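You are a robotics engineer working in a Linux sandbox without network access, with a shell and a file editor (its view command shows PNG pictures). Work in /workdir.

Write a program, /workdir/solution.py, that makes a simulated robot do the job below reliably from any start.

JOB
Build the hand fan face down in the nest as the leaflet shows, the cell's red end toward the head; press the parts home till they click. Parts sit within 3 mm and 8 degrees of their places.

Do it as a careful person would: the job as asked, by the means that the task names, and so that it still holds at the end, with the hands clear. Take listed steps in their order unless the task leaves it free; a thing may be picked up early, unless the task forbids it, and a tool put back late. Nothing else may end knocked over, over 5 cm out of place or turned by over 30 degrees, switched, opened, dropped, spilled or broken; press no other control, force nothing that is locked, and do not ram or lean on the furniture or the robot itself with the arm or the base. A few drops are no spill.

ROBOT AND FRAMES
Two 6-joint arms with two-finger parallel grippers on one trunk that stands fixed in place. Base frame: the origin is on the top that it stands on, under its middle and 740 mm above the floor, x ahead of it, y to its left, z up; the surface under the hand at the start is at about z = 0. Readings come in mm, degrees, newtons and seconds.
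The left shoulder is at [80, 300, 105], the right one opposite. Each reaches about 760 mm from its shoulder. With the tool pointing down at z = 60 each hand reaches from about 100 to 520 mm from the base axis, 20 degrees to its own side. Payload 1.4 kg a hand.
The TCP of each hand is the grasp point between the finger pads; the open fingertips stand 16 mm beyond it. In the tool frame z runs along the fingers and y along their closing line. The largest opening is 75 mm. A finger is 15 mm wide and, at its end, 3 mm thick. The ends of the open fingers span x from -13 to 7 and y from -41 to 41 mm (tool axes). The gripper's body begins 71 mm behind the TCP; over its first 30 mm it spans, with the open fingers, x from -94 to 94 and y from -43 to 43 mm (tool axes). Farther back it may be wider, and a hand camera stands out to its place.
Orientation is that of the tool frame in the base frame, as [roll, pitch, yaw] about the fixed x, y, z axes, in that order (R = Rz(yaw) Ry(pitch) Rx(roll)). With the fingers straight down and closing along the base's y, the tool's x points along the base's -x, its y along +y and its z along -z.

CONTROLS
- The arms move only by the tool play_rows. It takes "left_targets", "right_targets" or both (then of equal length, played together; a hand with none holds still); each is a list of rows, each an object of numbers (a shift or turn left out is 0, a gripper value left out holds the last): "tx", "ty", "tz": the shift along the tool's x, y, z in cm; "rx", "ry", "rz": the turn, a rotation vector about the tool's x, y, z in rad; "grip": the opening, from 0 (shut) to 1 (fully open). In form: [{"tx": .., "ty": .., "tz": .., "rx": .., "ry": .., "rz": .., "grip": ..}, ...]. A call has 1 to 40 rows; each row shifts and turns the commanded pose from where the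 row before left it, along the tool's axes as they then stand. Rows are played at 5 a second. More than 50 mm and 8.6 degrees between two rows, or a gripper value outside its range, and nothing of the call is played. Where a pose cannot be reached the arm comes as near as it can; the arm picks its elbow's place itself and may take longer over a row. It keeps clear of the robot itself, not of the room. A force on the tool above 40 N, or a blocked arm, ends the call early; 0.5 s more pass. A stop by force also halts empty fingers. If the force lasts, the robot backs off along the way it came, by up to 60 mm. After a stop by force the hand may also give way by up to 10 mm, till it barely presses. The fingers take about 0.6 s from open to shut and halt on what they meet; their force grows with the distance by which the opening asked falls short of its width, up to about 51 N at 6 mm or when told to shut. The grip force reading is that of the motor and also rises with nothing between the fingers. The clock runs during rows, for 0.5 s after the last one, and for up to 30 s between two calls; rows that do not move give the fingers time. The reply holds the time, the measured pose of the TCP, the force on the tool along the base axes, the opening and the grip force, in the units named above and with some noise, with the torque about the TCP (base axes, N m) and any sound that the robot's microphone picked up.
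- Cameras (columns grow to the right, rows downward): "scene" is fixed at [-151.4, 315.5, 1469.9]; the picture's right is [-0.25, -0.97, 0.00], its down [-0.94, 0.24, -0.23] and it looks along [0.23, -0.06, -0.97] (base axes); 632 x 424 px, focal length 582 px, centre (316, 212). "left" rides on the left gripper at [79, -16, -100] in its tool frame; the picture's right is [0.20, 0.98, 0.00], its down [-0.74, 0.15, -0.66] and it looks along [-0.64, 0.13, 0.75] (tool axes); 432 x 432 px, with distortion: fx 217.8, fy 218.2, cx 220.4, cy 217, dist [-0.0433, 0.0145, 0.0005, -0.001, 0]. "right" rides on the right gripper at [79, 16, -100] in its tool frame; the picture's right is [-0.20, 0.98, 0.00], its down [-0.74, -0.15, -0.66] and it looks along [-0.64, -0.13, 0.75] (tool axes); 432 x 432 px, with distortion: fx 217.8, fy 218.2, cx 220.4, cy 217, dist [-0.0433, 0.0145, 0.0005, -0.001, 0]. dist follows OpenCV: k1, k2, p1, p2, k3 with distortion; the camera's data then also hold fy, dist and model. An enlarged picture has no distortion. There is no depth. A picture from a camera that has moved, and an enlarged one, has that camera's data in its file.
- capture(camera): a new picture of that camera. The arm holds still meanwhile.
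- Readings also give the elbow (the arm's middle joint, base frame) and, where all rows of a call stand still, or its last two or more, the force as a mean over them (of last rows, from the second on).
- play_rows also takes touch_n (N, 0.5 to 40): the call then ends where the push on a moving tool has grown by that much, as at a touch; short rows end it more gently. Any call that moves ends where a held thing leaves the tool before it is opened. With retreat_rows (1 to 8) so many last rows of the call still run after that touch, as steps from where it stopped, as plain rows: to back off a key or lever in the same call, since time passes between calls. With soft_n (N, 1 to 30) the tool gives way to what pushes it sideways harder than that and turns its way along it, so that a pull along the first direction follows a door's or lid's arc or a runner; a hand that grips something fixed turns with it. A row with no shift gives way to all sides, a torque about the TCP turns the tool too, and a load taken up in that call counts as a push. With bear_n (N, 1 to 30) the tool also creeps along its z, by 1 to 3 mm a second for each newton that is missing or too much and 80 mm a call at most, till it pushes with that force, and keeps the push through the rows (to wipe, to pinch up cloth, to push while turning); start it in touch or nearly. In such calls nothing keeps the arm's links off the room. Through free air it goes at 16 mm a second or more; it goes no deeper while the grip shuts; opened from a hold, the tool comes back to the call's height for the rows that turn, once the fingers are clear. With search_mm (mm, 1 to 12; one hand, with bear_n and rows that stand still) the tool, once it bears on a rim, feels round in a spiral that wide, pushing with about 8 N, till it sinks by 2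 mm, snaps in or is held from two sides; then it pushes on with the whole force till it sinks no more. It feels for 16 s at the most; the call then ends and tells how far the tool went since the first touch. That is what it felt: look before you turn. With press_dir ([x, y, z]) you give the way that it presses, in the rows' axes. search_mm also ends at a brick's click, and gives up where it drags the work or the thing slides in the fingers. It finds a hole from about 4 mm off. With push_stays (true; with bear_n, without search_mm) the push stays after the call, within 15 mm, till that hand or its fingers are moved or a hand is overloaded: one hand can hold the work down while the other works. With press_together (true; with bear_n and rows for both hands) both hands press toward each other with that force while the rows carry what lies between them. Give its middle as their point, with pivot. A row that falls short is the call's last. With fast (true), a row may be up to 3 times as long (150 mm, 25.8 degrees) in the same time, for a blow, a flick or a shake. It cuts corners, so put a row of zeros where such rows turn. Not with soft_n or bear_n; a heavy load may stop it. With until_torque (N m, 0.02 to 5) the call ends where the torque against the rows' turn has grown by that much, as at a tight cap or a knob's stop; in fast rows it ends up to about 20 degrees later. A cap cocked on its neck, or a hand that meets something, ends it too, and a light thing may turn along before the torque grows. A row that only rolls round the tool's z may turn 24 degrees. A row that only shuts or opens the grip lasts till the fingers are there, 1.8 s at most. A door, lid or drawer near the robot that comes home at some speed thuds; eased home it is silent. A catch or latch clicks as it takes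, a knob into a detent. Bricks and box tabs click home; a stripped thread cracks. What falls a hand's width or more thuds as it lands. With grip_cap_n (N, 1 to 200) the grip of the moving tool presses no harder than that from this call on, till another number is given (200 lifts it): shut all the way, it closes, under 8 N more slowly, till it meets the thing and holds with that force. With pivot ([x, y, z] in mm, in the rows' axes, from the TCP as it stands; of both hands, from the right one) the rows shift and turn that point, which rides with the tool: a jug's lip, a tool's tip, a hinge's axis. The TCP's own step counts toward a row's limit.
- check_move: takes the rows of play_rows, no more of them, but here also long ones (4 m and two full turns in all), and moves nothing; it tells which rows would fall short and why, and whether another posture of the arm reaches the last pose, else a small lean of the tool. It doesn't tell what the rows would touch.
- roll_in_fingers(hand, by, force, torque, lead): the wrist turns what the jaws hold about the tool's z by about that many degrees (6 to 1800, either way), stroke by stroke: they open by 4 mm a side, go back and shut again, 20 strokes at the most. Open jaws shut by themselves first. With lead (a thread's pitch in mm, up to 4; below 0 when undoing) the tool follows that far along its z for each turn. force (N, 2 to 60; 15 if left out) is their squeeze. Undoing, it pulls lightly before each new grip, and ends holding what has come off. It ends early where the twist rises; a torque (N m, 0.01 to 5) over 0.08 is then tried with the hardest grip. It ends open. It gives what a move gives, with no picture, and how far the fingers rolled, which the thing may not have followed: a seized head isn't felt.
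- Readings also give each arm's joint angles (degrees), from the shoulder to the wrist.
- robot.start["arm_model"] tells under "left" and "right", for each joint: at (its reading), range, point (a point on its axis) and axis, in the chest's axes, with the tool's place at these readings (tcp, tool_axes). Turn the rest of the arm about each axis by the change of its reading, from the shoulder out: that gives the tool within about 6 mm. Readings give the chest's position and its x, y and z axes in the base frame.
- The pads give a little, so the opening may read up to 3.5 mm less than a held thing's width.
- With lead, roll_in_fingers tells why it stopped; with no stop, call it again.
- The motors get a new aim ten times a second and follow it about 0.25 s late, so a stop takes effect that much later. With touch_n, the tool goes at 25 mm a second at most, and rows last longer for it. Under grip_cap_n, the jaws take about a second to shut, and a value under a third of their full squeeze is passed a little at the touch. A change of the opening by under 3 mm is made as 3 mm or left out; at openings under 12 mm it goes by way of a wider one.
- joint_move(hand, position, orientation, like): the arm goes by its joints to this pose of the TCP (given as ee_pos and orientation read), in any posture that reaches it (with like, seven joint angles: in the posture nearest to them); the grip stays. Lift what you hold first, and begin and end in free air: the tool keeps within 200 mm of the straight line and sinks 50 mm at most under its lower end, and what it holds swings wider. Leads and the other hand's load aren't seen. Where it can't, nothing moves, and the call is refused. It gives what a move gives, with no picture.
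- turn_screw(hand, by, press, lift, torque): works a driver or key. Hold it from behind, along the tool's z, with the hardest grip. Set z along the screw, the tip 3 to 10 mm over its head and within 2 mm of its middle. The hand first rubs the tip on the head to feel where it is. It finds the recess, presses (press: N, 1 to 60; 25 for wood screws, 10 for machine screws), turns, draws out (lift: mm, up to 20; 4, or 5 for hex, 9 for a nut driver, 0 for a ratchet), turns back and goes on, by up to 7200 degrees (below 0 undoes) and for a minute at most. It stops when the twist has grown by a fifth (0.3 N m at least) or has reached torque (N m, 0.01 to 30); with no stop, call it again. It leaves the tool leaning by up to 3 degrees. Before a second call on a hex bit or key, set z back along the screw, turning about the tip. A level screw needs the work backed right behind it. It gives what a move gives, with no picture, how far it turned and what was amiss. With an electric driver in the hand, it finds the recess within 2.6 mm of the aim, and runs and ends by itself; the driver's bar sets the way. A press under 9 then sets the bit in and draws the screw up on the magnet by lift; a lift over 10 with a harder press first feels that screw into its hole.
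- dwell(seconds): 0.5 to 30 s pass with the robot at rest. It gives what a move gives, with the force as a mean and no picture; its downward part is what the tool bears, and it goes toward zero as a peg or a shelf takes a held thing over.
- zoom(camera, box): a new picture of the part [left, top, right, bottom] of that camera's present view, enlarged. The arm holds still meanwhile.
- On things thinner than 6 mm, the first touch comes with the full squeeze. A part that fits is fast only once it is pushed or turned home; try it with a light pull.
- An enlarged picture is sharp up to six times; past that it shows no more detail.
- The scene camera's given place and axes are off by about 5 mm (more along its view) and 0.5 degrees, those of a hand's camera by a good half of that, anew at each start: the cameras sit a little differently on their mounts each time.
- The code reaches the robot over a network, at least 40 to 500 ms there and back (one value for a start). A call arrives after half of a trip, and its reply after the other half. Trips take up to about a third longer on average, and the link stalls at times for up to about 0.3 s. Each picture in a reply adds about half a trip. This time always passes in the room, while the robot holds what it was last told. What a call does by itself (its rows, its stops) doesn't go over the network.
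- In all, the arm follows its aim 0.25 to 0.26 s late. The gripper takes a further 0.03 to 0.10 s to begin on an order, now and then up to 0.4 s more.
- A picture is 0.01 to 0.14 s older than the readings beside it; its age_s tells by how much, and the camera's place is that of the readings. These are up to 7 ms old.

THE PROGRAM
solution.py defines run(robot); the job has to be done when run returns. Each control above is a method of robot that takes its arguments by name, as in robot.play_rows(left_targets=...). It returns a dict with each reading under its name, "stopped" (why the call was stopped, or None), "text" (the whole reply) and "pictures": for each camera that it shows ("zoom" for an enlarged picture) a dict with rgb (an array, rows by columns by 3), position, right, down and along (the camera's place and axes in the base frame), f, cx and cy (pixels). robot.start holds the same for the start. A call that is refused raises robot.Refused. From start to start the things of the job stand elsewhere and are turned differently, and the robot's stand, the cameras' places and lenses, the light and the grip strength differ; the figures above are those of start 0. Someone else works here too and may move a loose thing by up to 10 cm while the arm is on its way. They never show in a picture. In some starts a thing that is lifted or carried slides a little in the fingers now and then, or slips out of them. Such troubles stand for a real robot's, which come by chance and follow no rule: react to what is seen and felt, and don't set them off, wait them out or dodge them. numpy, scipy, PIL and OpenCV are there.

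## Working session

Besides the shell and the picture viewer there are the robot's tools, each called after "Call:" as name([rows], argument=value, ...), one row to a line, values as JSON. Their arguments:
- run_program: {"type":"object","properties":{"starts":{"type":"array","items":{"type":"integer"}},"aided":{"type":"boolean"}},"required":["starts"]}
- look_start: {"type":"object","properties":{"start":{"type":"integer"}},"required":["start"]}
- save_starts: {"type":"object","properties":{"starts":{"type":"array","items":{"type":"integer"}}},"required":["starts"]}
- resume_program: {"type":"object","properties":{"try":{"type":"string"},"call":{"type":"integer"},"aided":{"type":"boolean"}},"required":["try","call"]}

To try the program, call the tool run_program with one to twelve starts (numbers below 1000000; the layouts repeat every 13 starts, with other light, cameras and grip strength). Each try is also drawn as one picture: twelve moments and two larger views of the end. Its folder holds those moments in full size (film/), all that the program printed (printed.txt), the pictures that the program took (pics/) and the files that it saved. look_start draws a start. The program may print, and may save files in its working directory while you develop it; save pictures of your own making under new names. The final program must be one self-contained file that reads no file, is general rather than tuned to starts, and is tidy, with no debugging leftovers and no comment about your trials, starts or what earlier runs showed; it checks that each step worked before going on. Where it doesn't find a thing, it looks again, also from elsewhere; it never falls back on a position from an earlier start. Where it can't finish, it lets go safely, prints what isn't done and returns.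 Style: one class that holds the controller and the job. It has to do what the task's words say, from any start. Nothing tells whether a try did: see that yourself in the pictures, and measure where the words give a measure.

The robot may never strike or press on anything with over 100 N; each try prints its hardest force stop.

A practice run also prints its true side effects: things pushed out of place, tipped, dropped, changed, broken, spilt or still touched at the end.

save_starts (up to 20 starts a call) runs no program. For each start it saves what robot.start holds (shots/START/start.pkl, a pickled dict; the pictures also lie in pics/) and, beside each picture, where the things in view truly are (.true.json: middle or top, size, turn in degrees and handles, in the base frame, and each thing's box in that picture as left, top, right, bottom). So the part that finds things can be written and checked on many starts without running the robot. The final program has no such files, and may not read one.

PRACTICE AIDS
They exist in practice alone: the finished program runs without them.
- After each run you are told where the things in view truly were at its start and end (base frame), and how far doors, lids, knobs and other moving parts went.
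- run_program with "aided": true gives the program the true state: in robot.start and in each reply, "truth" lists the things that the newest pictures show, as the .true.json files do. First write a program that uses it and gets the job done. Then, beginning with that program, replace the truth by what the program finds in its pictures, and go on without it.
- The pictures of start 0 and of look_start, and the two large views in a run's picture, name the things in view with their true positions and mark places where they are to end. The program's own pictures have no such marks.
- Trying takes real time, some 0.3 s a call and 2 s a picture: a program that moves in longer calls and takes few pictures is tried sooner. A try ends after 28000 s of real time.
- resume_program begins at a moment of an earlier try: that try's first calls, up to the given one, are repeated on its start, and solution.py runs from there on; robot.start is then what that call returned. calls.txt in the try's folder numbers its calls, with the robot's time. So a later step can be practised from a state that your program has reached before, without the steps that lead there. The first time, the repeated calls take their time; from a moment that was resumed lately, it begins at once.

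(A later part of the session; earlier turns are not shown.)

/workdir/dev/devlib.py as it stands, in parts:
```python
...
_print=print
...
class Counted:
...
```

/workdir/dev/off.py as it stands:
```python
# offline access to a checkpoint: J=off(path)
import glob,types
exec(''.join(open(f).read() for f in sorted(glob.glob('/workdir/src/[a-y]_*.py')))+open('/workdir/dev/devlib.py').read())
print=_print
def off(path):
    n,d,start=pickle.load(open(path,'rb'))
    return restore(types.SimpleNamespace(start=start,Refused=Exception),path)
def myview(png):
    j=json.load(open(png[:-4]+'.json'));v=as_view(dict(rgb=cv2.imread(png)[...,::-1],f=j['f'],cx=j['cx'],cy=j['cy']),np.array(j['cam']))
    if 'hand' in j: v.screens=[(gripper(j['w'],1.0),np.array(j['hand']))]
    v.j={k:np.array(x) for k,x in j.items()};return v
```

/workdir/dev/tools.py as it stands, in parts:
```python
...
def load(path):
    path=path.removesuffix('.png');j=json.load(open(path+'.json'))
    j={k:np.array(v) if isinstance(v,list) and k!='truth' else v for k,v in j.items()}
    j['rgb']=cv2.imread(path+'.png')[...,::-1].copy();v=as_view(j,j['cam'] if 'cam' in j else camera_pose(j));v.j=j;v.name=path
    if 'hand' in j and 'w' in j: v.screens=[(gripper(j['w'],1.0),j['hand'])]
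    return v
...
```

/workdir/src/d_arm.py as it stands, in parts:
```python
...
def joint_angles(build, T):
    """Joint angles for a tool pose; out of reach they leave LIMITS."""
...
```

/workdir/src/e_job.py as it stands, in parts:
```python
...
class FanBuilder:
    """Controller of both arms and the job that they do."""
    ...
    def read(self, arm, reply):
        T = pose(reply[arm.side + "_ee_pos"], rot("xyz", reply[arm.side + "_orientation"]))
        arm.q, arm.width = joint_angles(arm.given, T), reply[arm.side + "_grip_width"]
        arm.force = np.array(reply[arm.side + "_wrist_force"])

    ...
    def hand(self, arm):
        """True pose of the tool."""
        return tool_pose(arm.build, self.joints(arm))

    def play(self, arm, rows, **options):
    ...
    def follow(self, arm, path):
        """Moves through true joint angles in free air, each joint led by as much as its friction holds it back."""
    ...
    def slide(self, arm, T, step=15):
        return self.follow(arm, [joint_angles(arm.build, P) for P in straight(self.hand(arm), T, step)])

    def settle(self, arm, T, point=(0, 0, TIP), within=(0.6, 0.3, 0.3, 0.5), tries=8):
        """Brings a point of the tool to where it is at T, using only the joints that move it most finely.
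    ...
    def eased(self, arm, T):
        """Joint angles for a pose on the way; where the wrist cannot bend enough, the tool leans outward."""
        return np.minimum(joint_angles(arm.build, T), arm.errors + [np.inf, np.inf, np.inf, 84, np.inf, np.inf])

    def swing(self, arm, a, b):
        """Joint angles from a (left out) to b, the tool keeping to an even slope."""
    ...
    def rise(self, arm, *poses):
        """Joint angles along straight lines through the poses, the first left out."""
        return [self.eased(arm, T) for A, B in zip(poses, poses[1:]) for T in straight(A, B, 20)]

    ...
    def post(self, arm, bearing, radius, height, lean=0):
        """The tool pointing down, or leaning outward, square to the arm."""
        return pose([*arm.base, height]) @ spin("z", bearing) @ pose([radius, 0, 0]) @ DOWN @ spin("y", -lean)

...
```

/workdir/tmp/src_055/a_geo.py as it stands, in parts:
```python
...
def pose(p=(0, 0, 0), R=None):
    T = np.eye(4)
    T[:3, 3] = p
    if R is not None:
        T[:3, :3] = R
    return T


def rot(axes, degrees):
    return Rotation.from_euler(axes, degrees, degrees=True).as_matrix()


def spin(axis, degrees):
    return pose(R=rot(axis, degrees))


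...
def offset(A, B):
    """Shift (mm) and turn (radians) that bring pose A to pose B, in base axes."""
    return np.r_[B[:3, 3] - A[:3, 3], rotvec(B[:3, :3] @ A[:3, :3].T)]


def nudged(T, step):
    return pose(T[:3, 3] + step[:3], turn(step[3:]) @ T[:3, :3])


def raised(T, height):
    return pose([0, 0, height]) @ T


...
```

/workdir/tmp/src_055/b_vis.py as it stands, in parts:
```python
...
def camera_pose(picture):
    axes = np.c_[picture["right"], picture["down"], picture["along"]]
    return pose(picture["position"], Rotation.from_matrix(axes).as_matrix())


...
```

```bash
cd /workdir && cat > tmp/pr.py <<'E'
exec(open('/workdir/dev/off.py').read())
for f in sorted(glob.glob('runs/060_*/pairs.pk')):
    out,st,pk=pickle.load(open(f,'rb'));J=FanBuilder(SimpleNamespace(start=st))
    for A in J.arms:
        D=[(T,C,j) for s,T,C,j in out if s==A.side]
        T0=pose(st[A.side+'_ee_pos'],rot('xyz',st[A.side+'_orientation']));C0=camera_pose(st['pictures'][A.side])
        def res(x,D=D):
            M=nudged(A.given_mount,x[:6]*[1,1,1,.01,.01,.01]);return np.array([offset(T@M,C)*[1,1,1,200,200,200]-np.r_[x[6:9],x[9:12]] for T,C,j in D])
        r=least_squares(lambda x:res(x).ravel(),np.zeros(12));x=r.x
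        print(f[5:16],A.side,'mount',nudged(A.given_mount,x[:6]*[1,1,1,.01,.01,.01])[:3,3],'rot',np.degrees(x[3:6]*.01),'b',x[6:9],'brot',np.degrees(x[9:]/200),'rms',res(x).std(0),'raw',res(x*0).std(0)[:3],'start',res(x,[(T0,C0,0)])[0][:3])
        if '51' in f and A.side=='left':
            for T,C,j in D: print('   ',offset(T@A.given_mount,C)*[1,1,1,57,57,57],joint_angles(A.given,T),j)
print(pk)
E
python3 tmp/pr.py
```

```text
060_start38 left mount [  78.71  -16.31 -100.28] rot [-0.02 -0.03  0.11] b [ 0.36 -1.07 -0.29] brot [-0.05  0.06  0.07] rms [0.14 0.14 0.19 0.06 0.11 0.08] raw [0.86 0.84 0.37] start [ 0.16 -0.26 -0.48]
060_start38 right mount [ 78.77  16.27 -99.75] rot [-0.05 -0.02  0.06] b [-0.42  0.43  1.53] brot [-0.06  0.05  0.08] rms [0.16 0.09 0.12 0.08 0.11 0.06] raw [0.7  0.52 0.15] start [-0.1   0.24 -0.18]
060_start49 left mount [  78.61  -16.24 -100.21] rot [ 0.1   0.09 -0.19] b [ 0.93 -0.9  -0.39] brot [ 0.06 -0.05 -0.16] rms [0.11 0.14 0.18 0.08 0.08 0.11] raw [0.8  0.98 0.25] start [-0.12 -0.34 -0.11]
060_start49 right mount [ 78.66  16.35 -99.83] rot [0.06 0.06 0.01] b [-0.7   0.1   1.73] brot [ 0.09 -0.03  0.02] rms [0.15 0.11 0.14 0.08 0.08 0.08] raw [0.46 0.51 0.16] start [ 0.07 -0.1  -0.04]
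060_start51 left mount [  78.75  -16.27 -100.07] rot [-0.02  0.03  0.1 ] b [ 0.43 -1.21 -0.14] brot [-0.01 -0.09  0.03] rms [0.12 0.18 0.13 0.08 0.09 0.1 ] raw [0.83 0.75 0.23] start [-0.1  -0.06  0.01]
    [-0.75 -1.81 -0.39 -0.02 -0.06 -0.09] [ 27.54 -11.09 117.77  65.69   2.34 -88.36] [-27.6, -11.1, 0.0, 117.7, 65.7, 87.7, 88.3]
    [-0.65 -1.67  0.08 -0.02 -0.08 -0.08] [ 14.26   6.56  99.2   83.74  -4.58 -69.4 ] [-14.2, 6.5, 0.0, 99.2, 83.7, 94.6, 69.4]
    [-1.   -1.61  0.04 -0.07 -0.07 -0.08] [ 43.57  -8.05 112.18  70.34  -3.51 -44.58] [-43.6, -8.1, 0.0, 112.2, 70.3, 93.5, 44.5]
    [-0.41 -0.27  0.16 -0.04 -0.05 -0.01] [ 10.22  -0.21 107.12  80.74  -6.33 -25.48] [-10.3, -0.2, 0.0, 107.2, 80.7, 96.3, 25.4]
    [-0.54 -0.63 -0.21  0.02 -0.06 -0.02] [ 48.41 -15.65 117.84  66.12  15.98  10.98] [-48.4, -15.7, 0.0, 117.8, 66.2, 74.0, -10.9]
    [-0.27  0.03 -0.22  0.03 -0.06 -0.09] [38.67 10.12 98.45 83.71 12.47 29.32] [-38.7, 10.1, 0.0, 98.4, 83.7, 77.6, -29.4]
    [ 0.92 -0.07 -0.09  0.07 -0.12 -0.05] [  9.11 -15.8  116.49  72.61   1.48  42.94] [-9.1, -15.8, 0.0, 116.5, 72.6, 88.6, -42.9]
    [ 0.6   0.25  0.41  0.01 -0.   -0.09] [ 34.8  -26.6  125.96  67.59  -7.69  57.7 ] [-34.9, -26.5, 0.0, 125.9, 67.6, 97.7, -57.8]
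    [ 1.57 -0.49 -0.15 -0.   -0.12 -0.09] [17.87  7.1  98.53 83.67  0.76 90.3 ] [-17.9, 7.1, 0.0, 98.5, 83.7, 89.2, -90.3]
060_start51 right mount [ 78.84  16.29 -99.76] rot [-0.02  0.19  0.22] b [-0.55  0.43  1.76] brot [-0.03 -0.14  0.22] rms [0.2  0.08 0.12 0.07 0.07 0.08] raw [0.39 0.24 0.11] start [ 0.29 -0.39 -0.12]
[]
```

```bash
cd /workdir && cat > tmp/body.py <<'E'
def run(robot):
    J=FanBuilder(Counted(robot));rng=np.random.default_rng(1)
    for A in J.arms: J.slide(A,J.post(A,0,200,130),30)
    A=J.arms[0]
    def creep(tag):
        T=J.hand(A);o=[]
        for k in range(3):
            J.play(A,[{}]);o.append(np.linalg.norm(offset(T,J.hand(A))[:3]))
        return '%s %s'%(tag,np.round(o,2))
    for k in range(10):
        T=J.post(A,rng.uniform(-60,60),rng.uniform(190,330),rng.uniform(90,120),rng.uniform(-10,15))@spin('xz',[rng.uniform(-15,15),rng.uniform(-90,90)])
        J.follow(A,J.swing(A,A.q,J.eased(A,T)));a=creep('swing')
        J.follow(A,J.rise(A,J.hand(A),raised(T,-35)));b=creep('down')
        J.slide(A,raised(T,-42),5);c=creep('slide')
        J.settle(A,raised(T,-44),tries=1);_print(a,b,c,creep('settle'))
        J.slide(A,T)
E
./mk tmp/body.py
```

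```text
built
```

Call:
run_program(starts=[51])

```text
start 51: the program ran to its end; ended at 175 s after 172 calls; force stops 0; side effects: none; picture: runs/061_start51/film.png
truly, at the start (base frame, mm): front housing middle [267.0, 520.0, 13.0], turned -61.0 degrees; ceramic cooler tile middle [175.0, 423.0, 16.0], turned -71.0 degrees; round grille middle [187.0, 65.0, 6.0], turned -134.0 degrees; copper heat sink middle [430.0, 269.0, 5.0], turned -170.0 degrees; small motor middle [89.0, 179.0, 8.0], turned 52.0 degrees; small rotor middle [164.0, 248.0, 8.0], turned -164.0 degrees; bare frame middle [318.0, 348.0, 9.0], turned 164.0 degrees; banded cell middle [281.0, 75.0, 9.0], turned 115.0 degrees; cell clamp middle [397.0, 204.0, 6.0], turned 77.0 degrees; wire loop middle [206.0, 328.0, 16.0], turned -71.0 degrees; open back shell middle [391.0, 53.0, 17.0], turned 7.0 degrees; trim ring middle [286.0, -179.0, 5.0], turned 127.0 degrees; hand fan leaflet middle [581.0, 179.0, 133.0], turned -83.0 degrees; carton of trim rings middle [599.0, -345.0, 55.0], turned -88.0 degrees; carton of rotors middle [593.0, -155.0, 85.0], turned -89.0 degrees; parts pallet middle [191.0, 376.0, 8.0], turned -71.0 degrees
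truly, at the end (base frame, mm): front housing middle [267.0, 520.0, 13.0], turned -61.0 degrees; round grille middle [187.0, 65.0, 6.0], turned -134.0 degrees; copper heat sink middle [430.0, 269.0, 5.0], turned -170.0 degrees; small motor middle [89.0, 179.0, 8.0], turned 52.0 degrees; small rotor middle [164.0, 248.0, 8.0], turned -164.0 degrees; bare frame middle [318.0, 348.0, 9.0], turned 164.0 degrees; banded cell middle [281.0, 75.0, 9.0], turned 115.0 degrees; cell clamp middle [397.0, 204.0, 6.0], turned 77.0 degrees; wire loop middle [206.0, 328.0, 16.0], turned -71.0 degrees; open back shell middle [391.0, 53.0, 17.0], turned 7.0 degrees; trim ring middle [286.0, -179.0, 5.0], turned 127.0 degrees; parts pallet middle [191.0, 376.0, 8.0], turned -71.0 degrees; hand fan leaflet middle [581.0, 179.0, 133.0], turned -83.0 degrees; carton of trim rings middle [599.0, -345.0, 55.0], turned -88.0 degrees; carton of rotors middle [593.0, -155.0, 85.0], turned -89.0 degrees; carton of drums middle [593.0, -575.0, 55.0], turned -92.0 degrees
swing [0.1  0.14 0.17] down [0.1  0.14 0.17] slide [0.1 0.1 0.1] settle [0. 0. 0.]
swing [0.14 0.14 0.14] down [0.   0.14 0.14] slide [0.37 0.42 0.42] settle [0.28 0.28 0.28]
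swing [0.1  0.1  0.14] down [0.1  0.14 0.24] slide [0.14 0.14 0.24] settle [0.1 0.1 0.1]
swing [0.1  0.1  0.14] down [0.2  0.22 0.33] slide [0.14 0.14 0.14] settle [0.1 0.1 0.1]
swing [0.14 0.14 0.14] down [0.1  0.17 0.17] slide [0.1  0.14 0.22] settle [0.1  0.1  0.14]
swing [0.1 0.1 0.1] down [0.14 0.17 0.17] slide [0.  0.  0.1] settle [0.  0.  0.1]
swing [0.1 0.1 0.1] down [0.   0.14 0.14] slide [0.24 0.3  0.35] settle [0.1  0.1  0.14]
swing [0.1 0.1 0.1] down [0.1  0.14 0.22] slide [0.  0.1 0.1] settle [0. 0. 0.]
swing [0.1  0.14 0.14] down [0.28 0.24 0.33] slide [0.1  0.1  0.24] settle [0.  0.1 0.1]
swing [0.1  0.14 0.17] down [0.   0.17 0.17] slide [0.1  0.1  0.22] settle [0.1  0.1  0.14]
```

```bash
cd /workdir && ls && wc -l src/* && cat mk && cat src/a_geo* src/d_arm*
```

```text
__pycache__
dev
mk
pics
runs
shots
solution.py
src
start0
tmp
   148 src/a_geo.py
   298 src/b_vis.py
   220 src/c_models.py
   181 src/d_arm.py
   487 src/e_job.py
   210 src/f_find.py
   152 src/g_plan.py
   414 src/h_move.py
     4 src/z_run.py
  2114 total
#!/bin/sh
# mk body.py : dev build (with #D lines, devlib, body).  mk : final build
cd /workdir
if [ -n "$1" ]; then cat src/[a-y]_*.py dev/devlib.py $1 > solution.py; else cat src/[a-z]_*.py | grep -v '#D$' > solution.py; fi
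python3 -m py_compile solution.py && echo built
"""Builds the hand fan in its nest, part by part as the leaflet shows.

Lengths are in mm and angles in degrees. Every part has an edge model in its own frame (origin under its
middle, +y toward the fan's head). Laying these models on the camera pictures gives the parts' poses, the
errors of the arms' readings and the pose of whatever is in the fingers.
"""
from types import SimpleNamespace

import cv2
import numpy as np
from scipy import ndimage
from scipy.optimize import least_squares
from scipy.spatial import cKDTree
from scipy.spatial.transform import Rotation

# ---------------------------------------------------------------- poses


def pose(p=(0, 0, 0), R=None):
    T = np.eye(4)
    T[:3, 3] = p
    if R is not None:
        T[:3, :3] = R
    return T


def rot(axes, degrees):
    return Rotation.from_euler(axes, degrees, degrees=True).as_matrix()


def spin(axis, degrees):
    return pose(R=rot(axis, degrees))


def inv(T):
    return pose(-T[:3, :3].T @ T[:3, 3], T[:3, :3].T)


def apply(T, points):
    return np.asarray(points, float) @ T[:3, :3].T + T[:3, 3]


def rotvec(R):
    return Rotation.from_matrix(R[:3, :3]).as_rotvec()


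def turn(vector):
    return cv2.Rodrigues(np.asarray(vector, float))[0]


def unit(v):
    return v / (np.linalg.norm(v, axis=-1, keepdims=True) + 1e-12)


def heading(T):
    return np.degrees(np.arctan2(T[1, 0] - T[0, 1], T[0, 0] + T[1, 1]))


def upright(T):
    return T[2, 2] > 0.7


def wrap(angle, period=360):
    return (angle + period / 2) % period - period / 2


def offset(A, B):
    """Shift (mm) and turn (radians) that bring pose A to pose B, in base axes."""
    return np.r_[B[:3, 3] - A[:3, 3], rotvec(B[:3, :3] @ A[:3, :3].T)]


def nudged(T, step):
    return pose(T[:3, 3] + step[:3], turn(step[3:]) @ T[:3, :3])


def raised(T, height):
    return pose([0, 0, height]) @ T


# ---------------------------------------------------------------- meshes


def loft(rings, closed=False):
    """Mesh through a row of equally long point rings, joined up or capped at both ends."""
    rings = np.asarray(rings, float)
    n, m = rings.shape[:2]
    faces = []
    for i in range(n if closed else n - 1):
        for j in range(m):
            a, b, c, d = i * m + j, i * m + (j + 1) % m, (i + 1) % n * m + (j + 1) % m, (i + 1) % n * m + j
            faces += [(a, b, c), (a, c, d)]
    if not closed:
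        for j in range(1, m - 1):
            faces += [(0, j + 1, j), ((n - 1) * m, (n - 1) * m + j, (n - 1) * m + j + 1)]
    V, F = rings.reshape(-1, 3), np.array(faces)
    return V, F if np.linalg.det(V[F]).sum() > 0 else F[:, ::-1]


def lathe(profile, first=0, last=360, sides=48):
    """An (r, z) outline turned about z."""
    r, z = np.array(profile, float).T
    whole = last - first == 360
    angles = np.radians(np.linspace(first, last, sides + 1)[:sides + 1 - whole])
    return loft([np.c_[r * np.cos(a), r * np.sin(a), z] for a in angles], whole)


def turned(profile):
    """A full round body with this (r, z) side."""
    a = np.arange(32) * np.pi / 16
    return loft([np.c_[r * np.cos(a), r * np.sin(a), np.full(32, z)] for r, z in profile])


def tube(inner, outer, low, high, **kw):
    return lathe([(inner, low), (outer, low), (outer, high), (inner, high)], **kw)


def disc(radius, low, high, at=(0, 0), sides=32):
    a = np.arange(sides) * 2 * np.pi / sides
    return prism(np.c_[at[0] + radius * np.cos(a), at[1] + radius * np.sin(a)], low, high)


def prism(outline, low, high, axes=(0, 1, 2)):
    """An outline drawn out along the third of the given axes."""
    return loft([np.c_[outline, np.full(len(outline), h)][:, np.argsort(axes)] for h in (low, high)])


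def box(x0, x1, y0, y1, z0, z1):
    return prism([(x0, y0), (x1, y0), (x1, y1), (x0, y1)], z0, z1)


def wire(path):
    """A hair-thin mesh along a level path."""
    path = np.array(path, float)
    side = np.cross(unit(np.gradient(path, axis=0)), [0, 0, 1])
    a = np.arange(4)[:, None] * np.pi / 2
    return loft([p + 0.1 * (np.cos(a) * s + np.sin(a) * [0, 0, 1]) for p, s in zip(path, side)])


def moved(mesh, T):
    return apply(T, mesh[0]), mesh[1]


def repeated(meshes, times):
    return [moved(mesh, spin("z", 360 * k / times)) for mesh in meshes for k in range(times)]


def mirrored(mesh):
    return [mesh, (mesh[0] * [-1, 1, 1], mesh[1][:, ::-1])]


# ---------------------------------------------------------------- the arms

SHOULDER = (20.0, 105.0)
LINKS = np.array([264.0, 252.25, 74.0])
ELBOW_SET = 13.76
WRIST_TO_TCP = np.array([44.0, 0.0, 166.3])
LIMITS = np.array([(-148, 148), (-88, 118), (22, 175), (-88, 88), (-88, 88), (-118, 118)], float)
FRICTION = np.array([0.21, 0.55, 0.5, 0.31, 0.41, 0.37])
BACKLASH = np.array([0.15, 0, 0, 0.05, 0.05, 0])
STIFFNESS = np.array([80, 80, 80, 10, 10, 10]) * 1000 * (np.pi / 180) ** 2


def arm_chain(build, q):
    """Shoulder, elbow, wrist pitch joint and wrist centre for the joint angles q.

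    The build tells where the arm stands and how the tool sits on its flange."""
    pitch = np.radians([q[1], q[1] + q[2] - ELBOW_SET, q[1] + q[2] + q[3]])
    out = np.cumsum([SHOULDER[0], *LINKS * np.sin(pitch)])
    up = np.cumsum([SHOULDER[1], *LINKS * np.cos(pitch)])
    return apply(build.stand, np.array([out * np.cos(np.radians(q[0])), out * np.sin(np.radians(q[0])), up]).T)


def tool_pose(build, q):
    a = np.radians(q)
    R = build.stand[:3, :3] @ turn([0, 0, a[0]]) @ turn([0, a[1:4].sum(), 0]) @ turn([a[4], 0, 0]) @ turn([0, 0, a[5]])
    return pose(arm_chain(build, q)[-1] + R @ WRIST_TO_TCP, R) @ build.flange


def joint_angles(build, T):
    """Joint angles for a tool pose; out of reach they leave LIMITS."""
    T = inv(build.stand) @ T @ inv(build.flange)
    x, y, z = T[:3, 3] - T[:3, :3] @ WRIST_TO_TCP
    swing = np.arctan2(y, x)
    M = turn([0, 0, -swing]) @ T[:3, :3]
    pitch = np.arctan2(M[0, 2], M[2, 2]) % (2 * np.pi)
    out, up = np.hypot(x, y) - SHOULDER[0] - LINKS[2] * np.sin(pitch), z - SHOULDER[1] - LINKS[2] * np.cos(pitch)
    a, b = LINKS[:2]
    bend = np.arccos(min(max((out ** 2 + up ** 2 - a ** 2 - b ** 2) / (2 * a * b), -1), 1))
    bend = max(bend, np.radians(LIMITS[2, 0] - 4 - ELBOW_SET))
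    shoulder = np.arctan2(out, up) - np.arctan2(b * np.sin(bend), a + b * np.cos(bend))
    elbow = bend + np.radians(ELBOW_SET)
    return np.degrees([swing, shoulder, elbow, pitch - shoulder - elbow, -np.arcsin(min(max(M[1, 2], -1), 1)),
                       np.arctan2(M[1, 0], M[1, 1])])


def jacobian(build, q, point):
    """How a point that rides with the tool moves for a degree of each joint."""
    local = apply(inv(tool_pose(build, q)), point)
    return np.array([apply(tool_pose(build, q + d), local) - point for d in np.eye(6) / 100]).T * 100


def room_in_joints(arm, q):
    """How far the readings at the true joint angles q are from their limits."""
    reading = q - arm.errors
    return min((reading - LIMITS[:, 0]).min(), (LIMITS[:, 1] - reading).min())


def straight(A, B, step, turn_step=6.0):
    """Poses from A (left out) to B along a straight line."""
    d = offset(A, B)
    n = int(max(np.linalg.norm(d[:3]) / step, np.degrees(np.linalg.norm(d[3:])) / turn_step)) + 1
    return [nudged(A, d * k / n) for k in range(1, n + 1)]


def grid(xs, ys, zs):
    return np.stack(np.meshgrid(xs, ys, zs), -1).reshape(-1, 3)


def finger_points():
    """Points on one finger, with its inner face at y = 0."""
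    points = []
    for d in (0, 1.5, 3, 5, 7, 9, 12, 15, 19, 23, 28, 34, 41, 50, 58, 67, 76):
        back, inner, outer = (np.interp(d, FINGER[:, 0], FINGER[:, k]) for k in (1, 2, 3))
        back = min(back, -6.3 - 0.94 * d)
        points.append(grid(np.linspace(back, 6.5, 9 + (d > 8) * 5), np.linspace(inner, outer, 3), [TIP - d]))
    return np.vstack(points)


FINGER_POINTS = finger_points()
BALL = unit(np.array([p for p in grid(*[(-1, -0.4, 0.4, 1)] * 3) if np.abs(p).max() == 1]))
HAND_POINTS = np.vstack([grid([20, 40, 58, 79, 100], [-36, -12, 12, 36], [-84, -125]),
                         *[BALL * 38 + [-44, 0, z] for z in (-125, -166)]])
BODY_POINTS = grid(np.linspace(-94, 8, 8), np.linspace(-1, 1, 9), [-60, -95])


def both_fingers(width, every=1):
    points = FINGER_POINTS[::every] + [0, width / 2, 0]
    return np.vstack([points, points * [1, -1, 1]])


def arm_points(build, q, T, width):
    """Points on the hand's body, the wrist and the forearm."""
    _, elbow, pitch_joint, wrist = arm_chain(build, q)
    outward = np.cross(pitch_joint - wrist, [np.sin(np.radians(q[0])), -np.cos(np.radians(q[0])), 0]) / LINKS[2]
    balls = [wrist + 45 * outward, pitch_joint, *[pitch_joint + (elbow - pitch_joint) * s for s in (0.25, 0.5)]]
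    body = BODY_POINTS * [1, max(45, width / 2 + 28), 1]
    return np.vstack([apply(T, HAND_POINTS), apply(T, body), *[BALL * 42 + p for p in balls]])


def room_from_arm(arm, reading, points):
    """How far points are from the limit that the robot keeps round an arm's foot and upper arm."""
    foot = np.linalg.norm((np.abs(points - [*arm.base, 0]) - [8.5, 84, 46.5]).clip(0), axis=1) - 26
    shoulder, elbow = arm_chain(arm.given, reading)[:2]
    share = ((points - shoulder) @ (elbow - shoulder) / LINKS[0] ** 2).clip(0, 1)
    return np.minimum(foot, np.linalg.norm(points - shoulder - share[:, None] * (elbow - shoulder), axis=1) - 47)


def room_from_self(arm, q, width):
    """How far the hand and its camera are from that limit of their own arm, which goes by the readings."""
    body = grid([-94, -64, -35, -6], [-44, 0, 44], [-60, -95])
    points = np.vstack([both_fingers(width, 4), body, [77.5, -16 * arm.outward, -115]])
    room = room_from_arm(arm, q - arm.errors, apply(tool_pose(arm.given, q - arm.errors), points))
    return min(room[:-1].min(), room[-1] - 17)


# ---------------------------------------------------------------- the bench as a map of heights

MAP_CORNER, MAP_SIZE = np.array([-300, -850]), (1000, 1700)
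MAT_CELL = 4
TALL = 400.0


def cells(points):
    """Map rows and columns of points."""
    index = np.clip(np.rint(points[..., :2] - MAP_CORNER).astype(int), 0, np.array(MAP_SIZE) - 1)
    return index[..., 0], index[..., 1]


def round_kernel(radius):
    return cv2.getStructuringElement(cv2.MORPH_ELLIPSE, (2 * radius + 1,) * 2)


def paint_heights(heights, shape, T):
    corners = apply(T, shape.V)[shape.F[shape.normal @ T[2, :3] > 0.02]]
    layer = np.full_like(heights, -1)
    tops = corners[..., 2].max(1)
    pixels = np.rint((corners[..., :2] - MAP_CORNER)[..., ::-1] * 8).astype(np.int32)
    for k in np.argsort(tops):
        cv2.fillConvexPoly(layer, pixels[k], float(tops[k]), cv2.LINE_8, 3)
    np.maximum(heights, layer, out=heights)


def headroom(heights, points):
    return (points[:, 2] - heights[cells(points)]).min()


def landed(view, part, T, heights):
    """The pose T moved along the line of sight till the part lies on what is under it."""
    below = cv2.erode(heights.clip(0), round_kernel(1))
    poses = [at_height(view, part, T, T[2, 3] + lift) for lift in np.arange(-8, 8.1, 0.25)]
    return min(poses, key=lambda P: abs(headroom(below, apply(P, part.shape.V))))


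def widened(heights):
    """The map as it is and with everything on it widened, by margin."""
    maps = {0: heights, 1: cv2.dilate(heights, round_kernel(1)), 3: cv2.dilate(heights, round_kernel(3))}
    for narrow, wide in ((3, 6), (6, 12), (12, 21)):
        maps[wide] = cv2.dilate(maps[narrow], round_kernel(3), iterations=(wide - narrow) // 3)
    return maps


def mat_points():
    x, y = np.meshgrid(*[np.arange(0, n, MAT_CELL) + c for n, c in zip(MAP_SIZE, MAP_CORNER)], indexing="ij")
    return np.stack([x, y, 0 * x], -1)


def behind_mat(mat, paper, least):
    """Heights beyond the last green seen in each lane: there the cartons stand, and the leaflet that leans back."""
    patches, _ = ndimage.label(ndimage.binary_opening(mat, np.ones((2, 3))))
    mat = (np.bincount(patches.ravel())[patches] > 400) & (patches > 0)
    rows = np.arange(len(mat))[:, None]
    bulky = ndimage.grey_opening(~mat & (rows * MAT_CELL > least - MAP_CORNER[0]), 110 // MAT_CELL)
    last = ((mat & ~np.logical_or.accumulate(bulky)) * rows).max(0)
    last = ndimage.grey_opening(ndimage.grey_closing(last, 80 // MAT_CELL), 130 // MAT_CELL)
    strip = np.take_along_axis(paper, np.minimum(last + np.arange(1, 6)[:, None], len(mat) - 1), 0).sum(0) > 0
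    leaflet = ndimage.binary_erosion(ndimage.binary_opening(ndimage.binary_closing(strip, np.ones(5)), np.ones(60)),
                                     np.ones(9))
    depth = np.arange(MAP_SIZE[0])[:, None] - np.maximum(last * MAT_CELL, least - MAP_CORNER[0]).repeat(MAT_CELL)
    return np.where(depth > 0, np.where(leaflet.repeat(MAT_CELL), np.minimum(15 + 2.8 * depth, TALL), TALL), -1)
```

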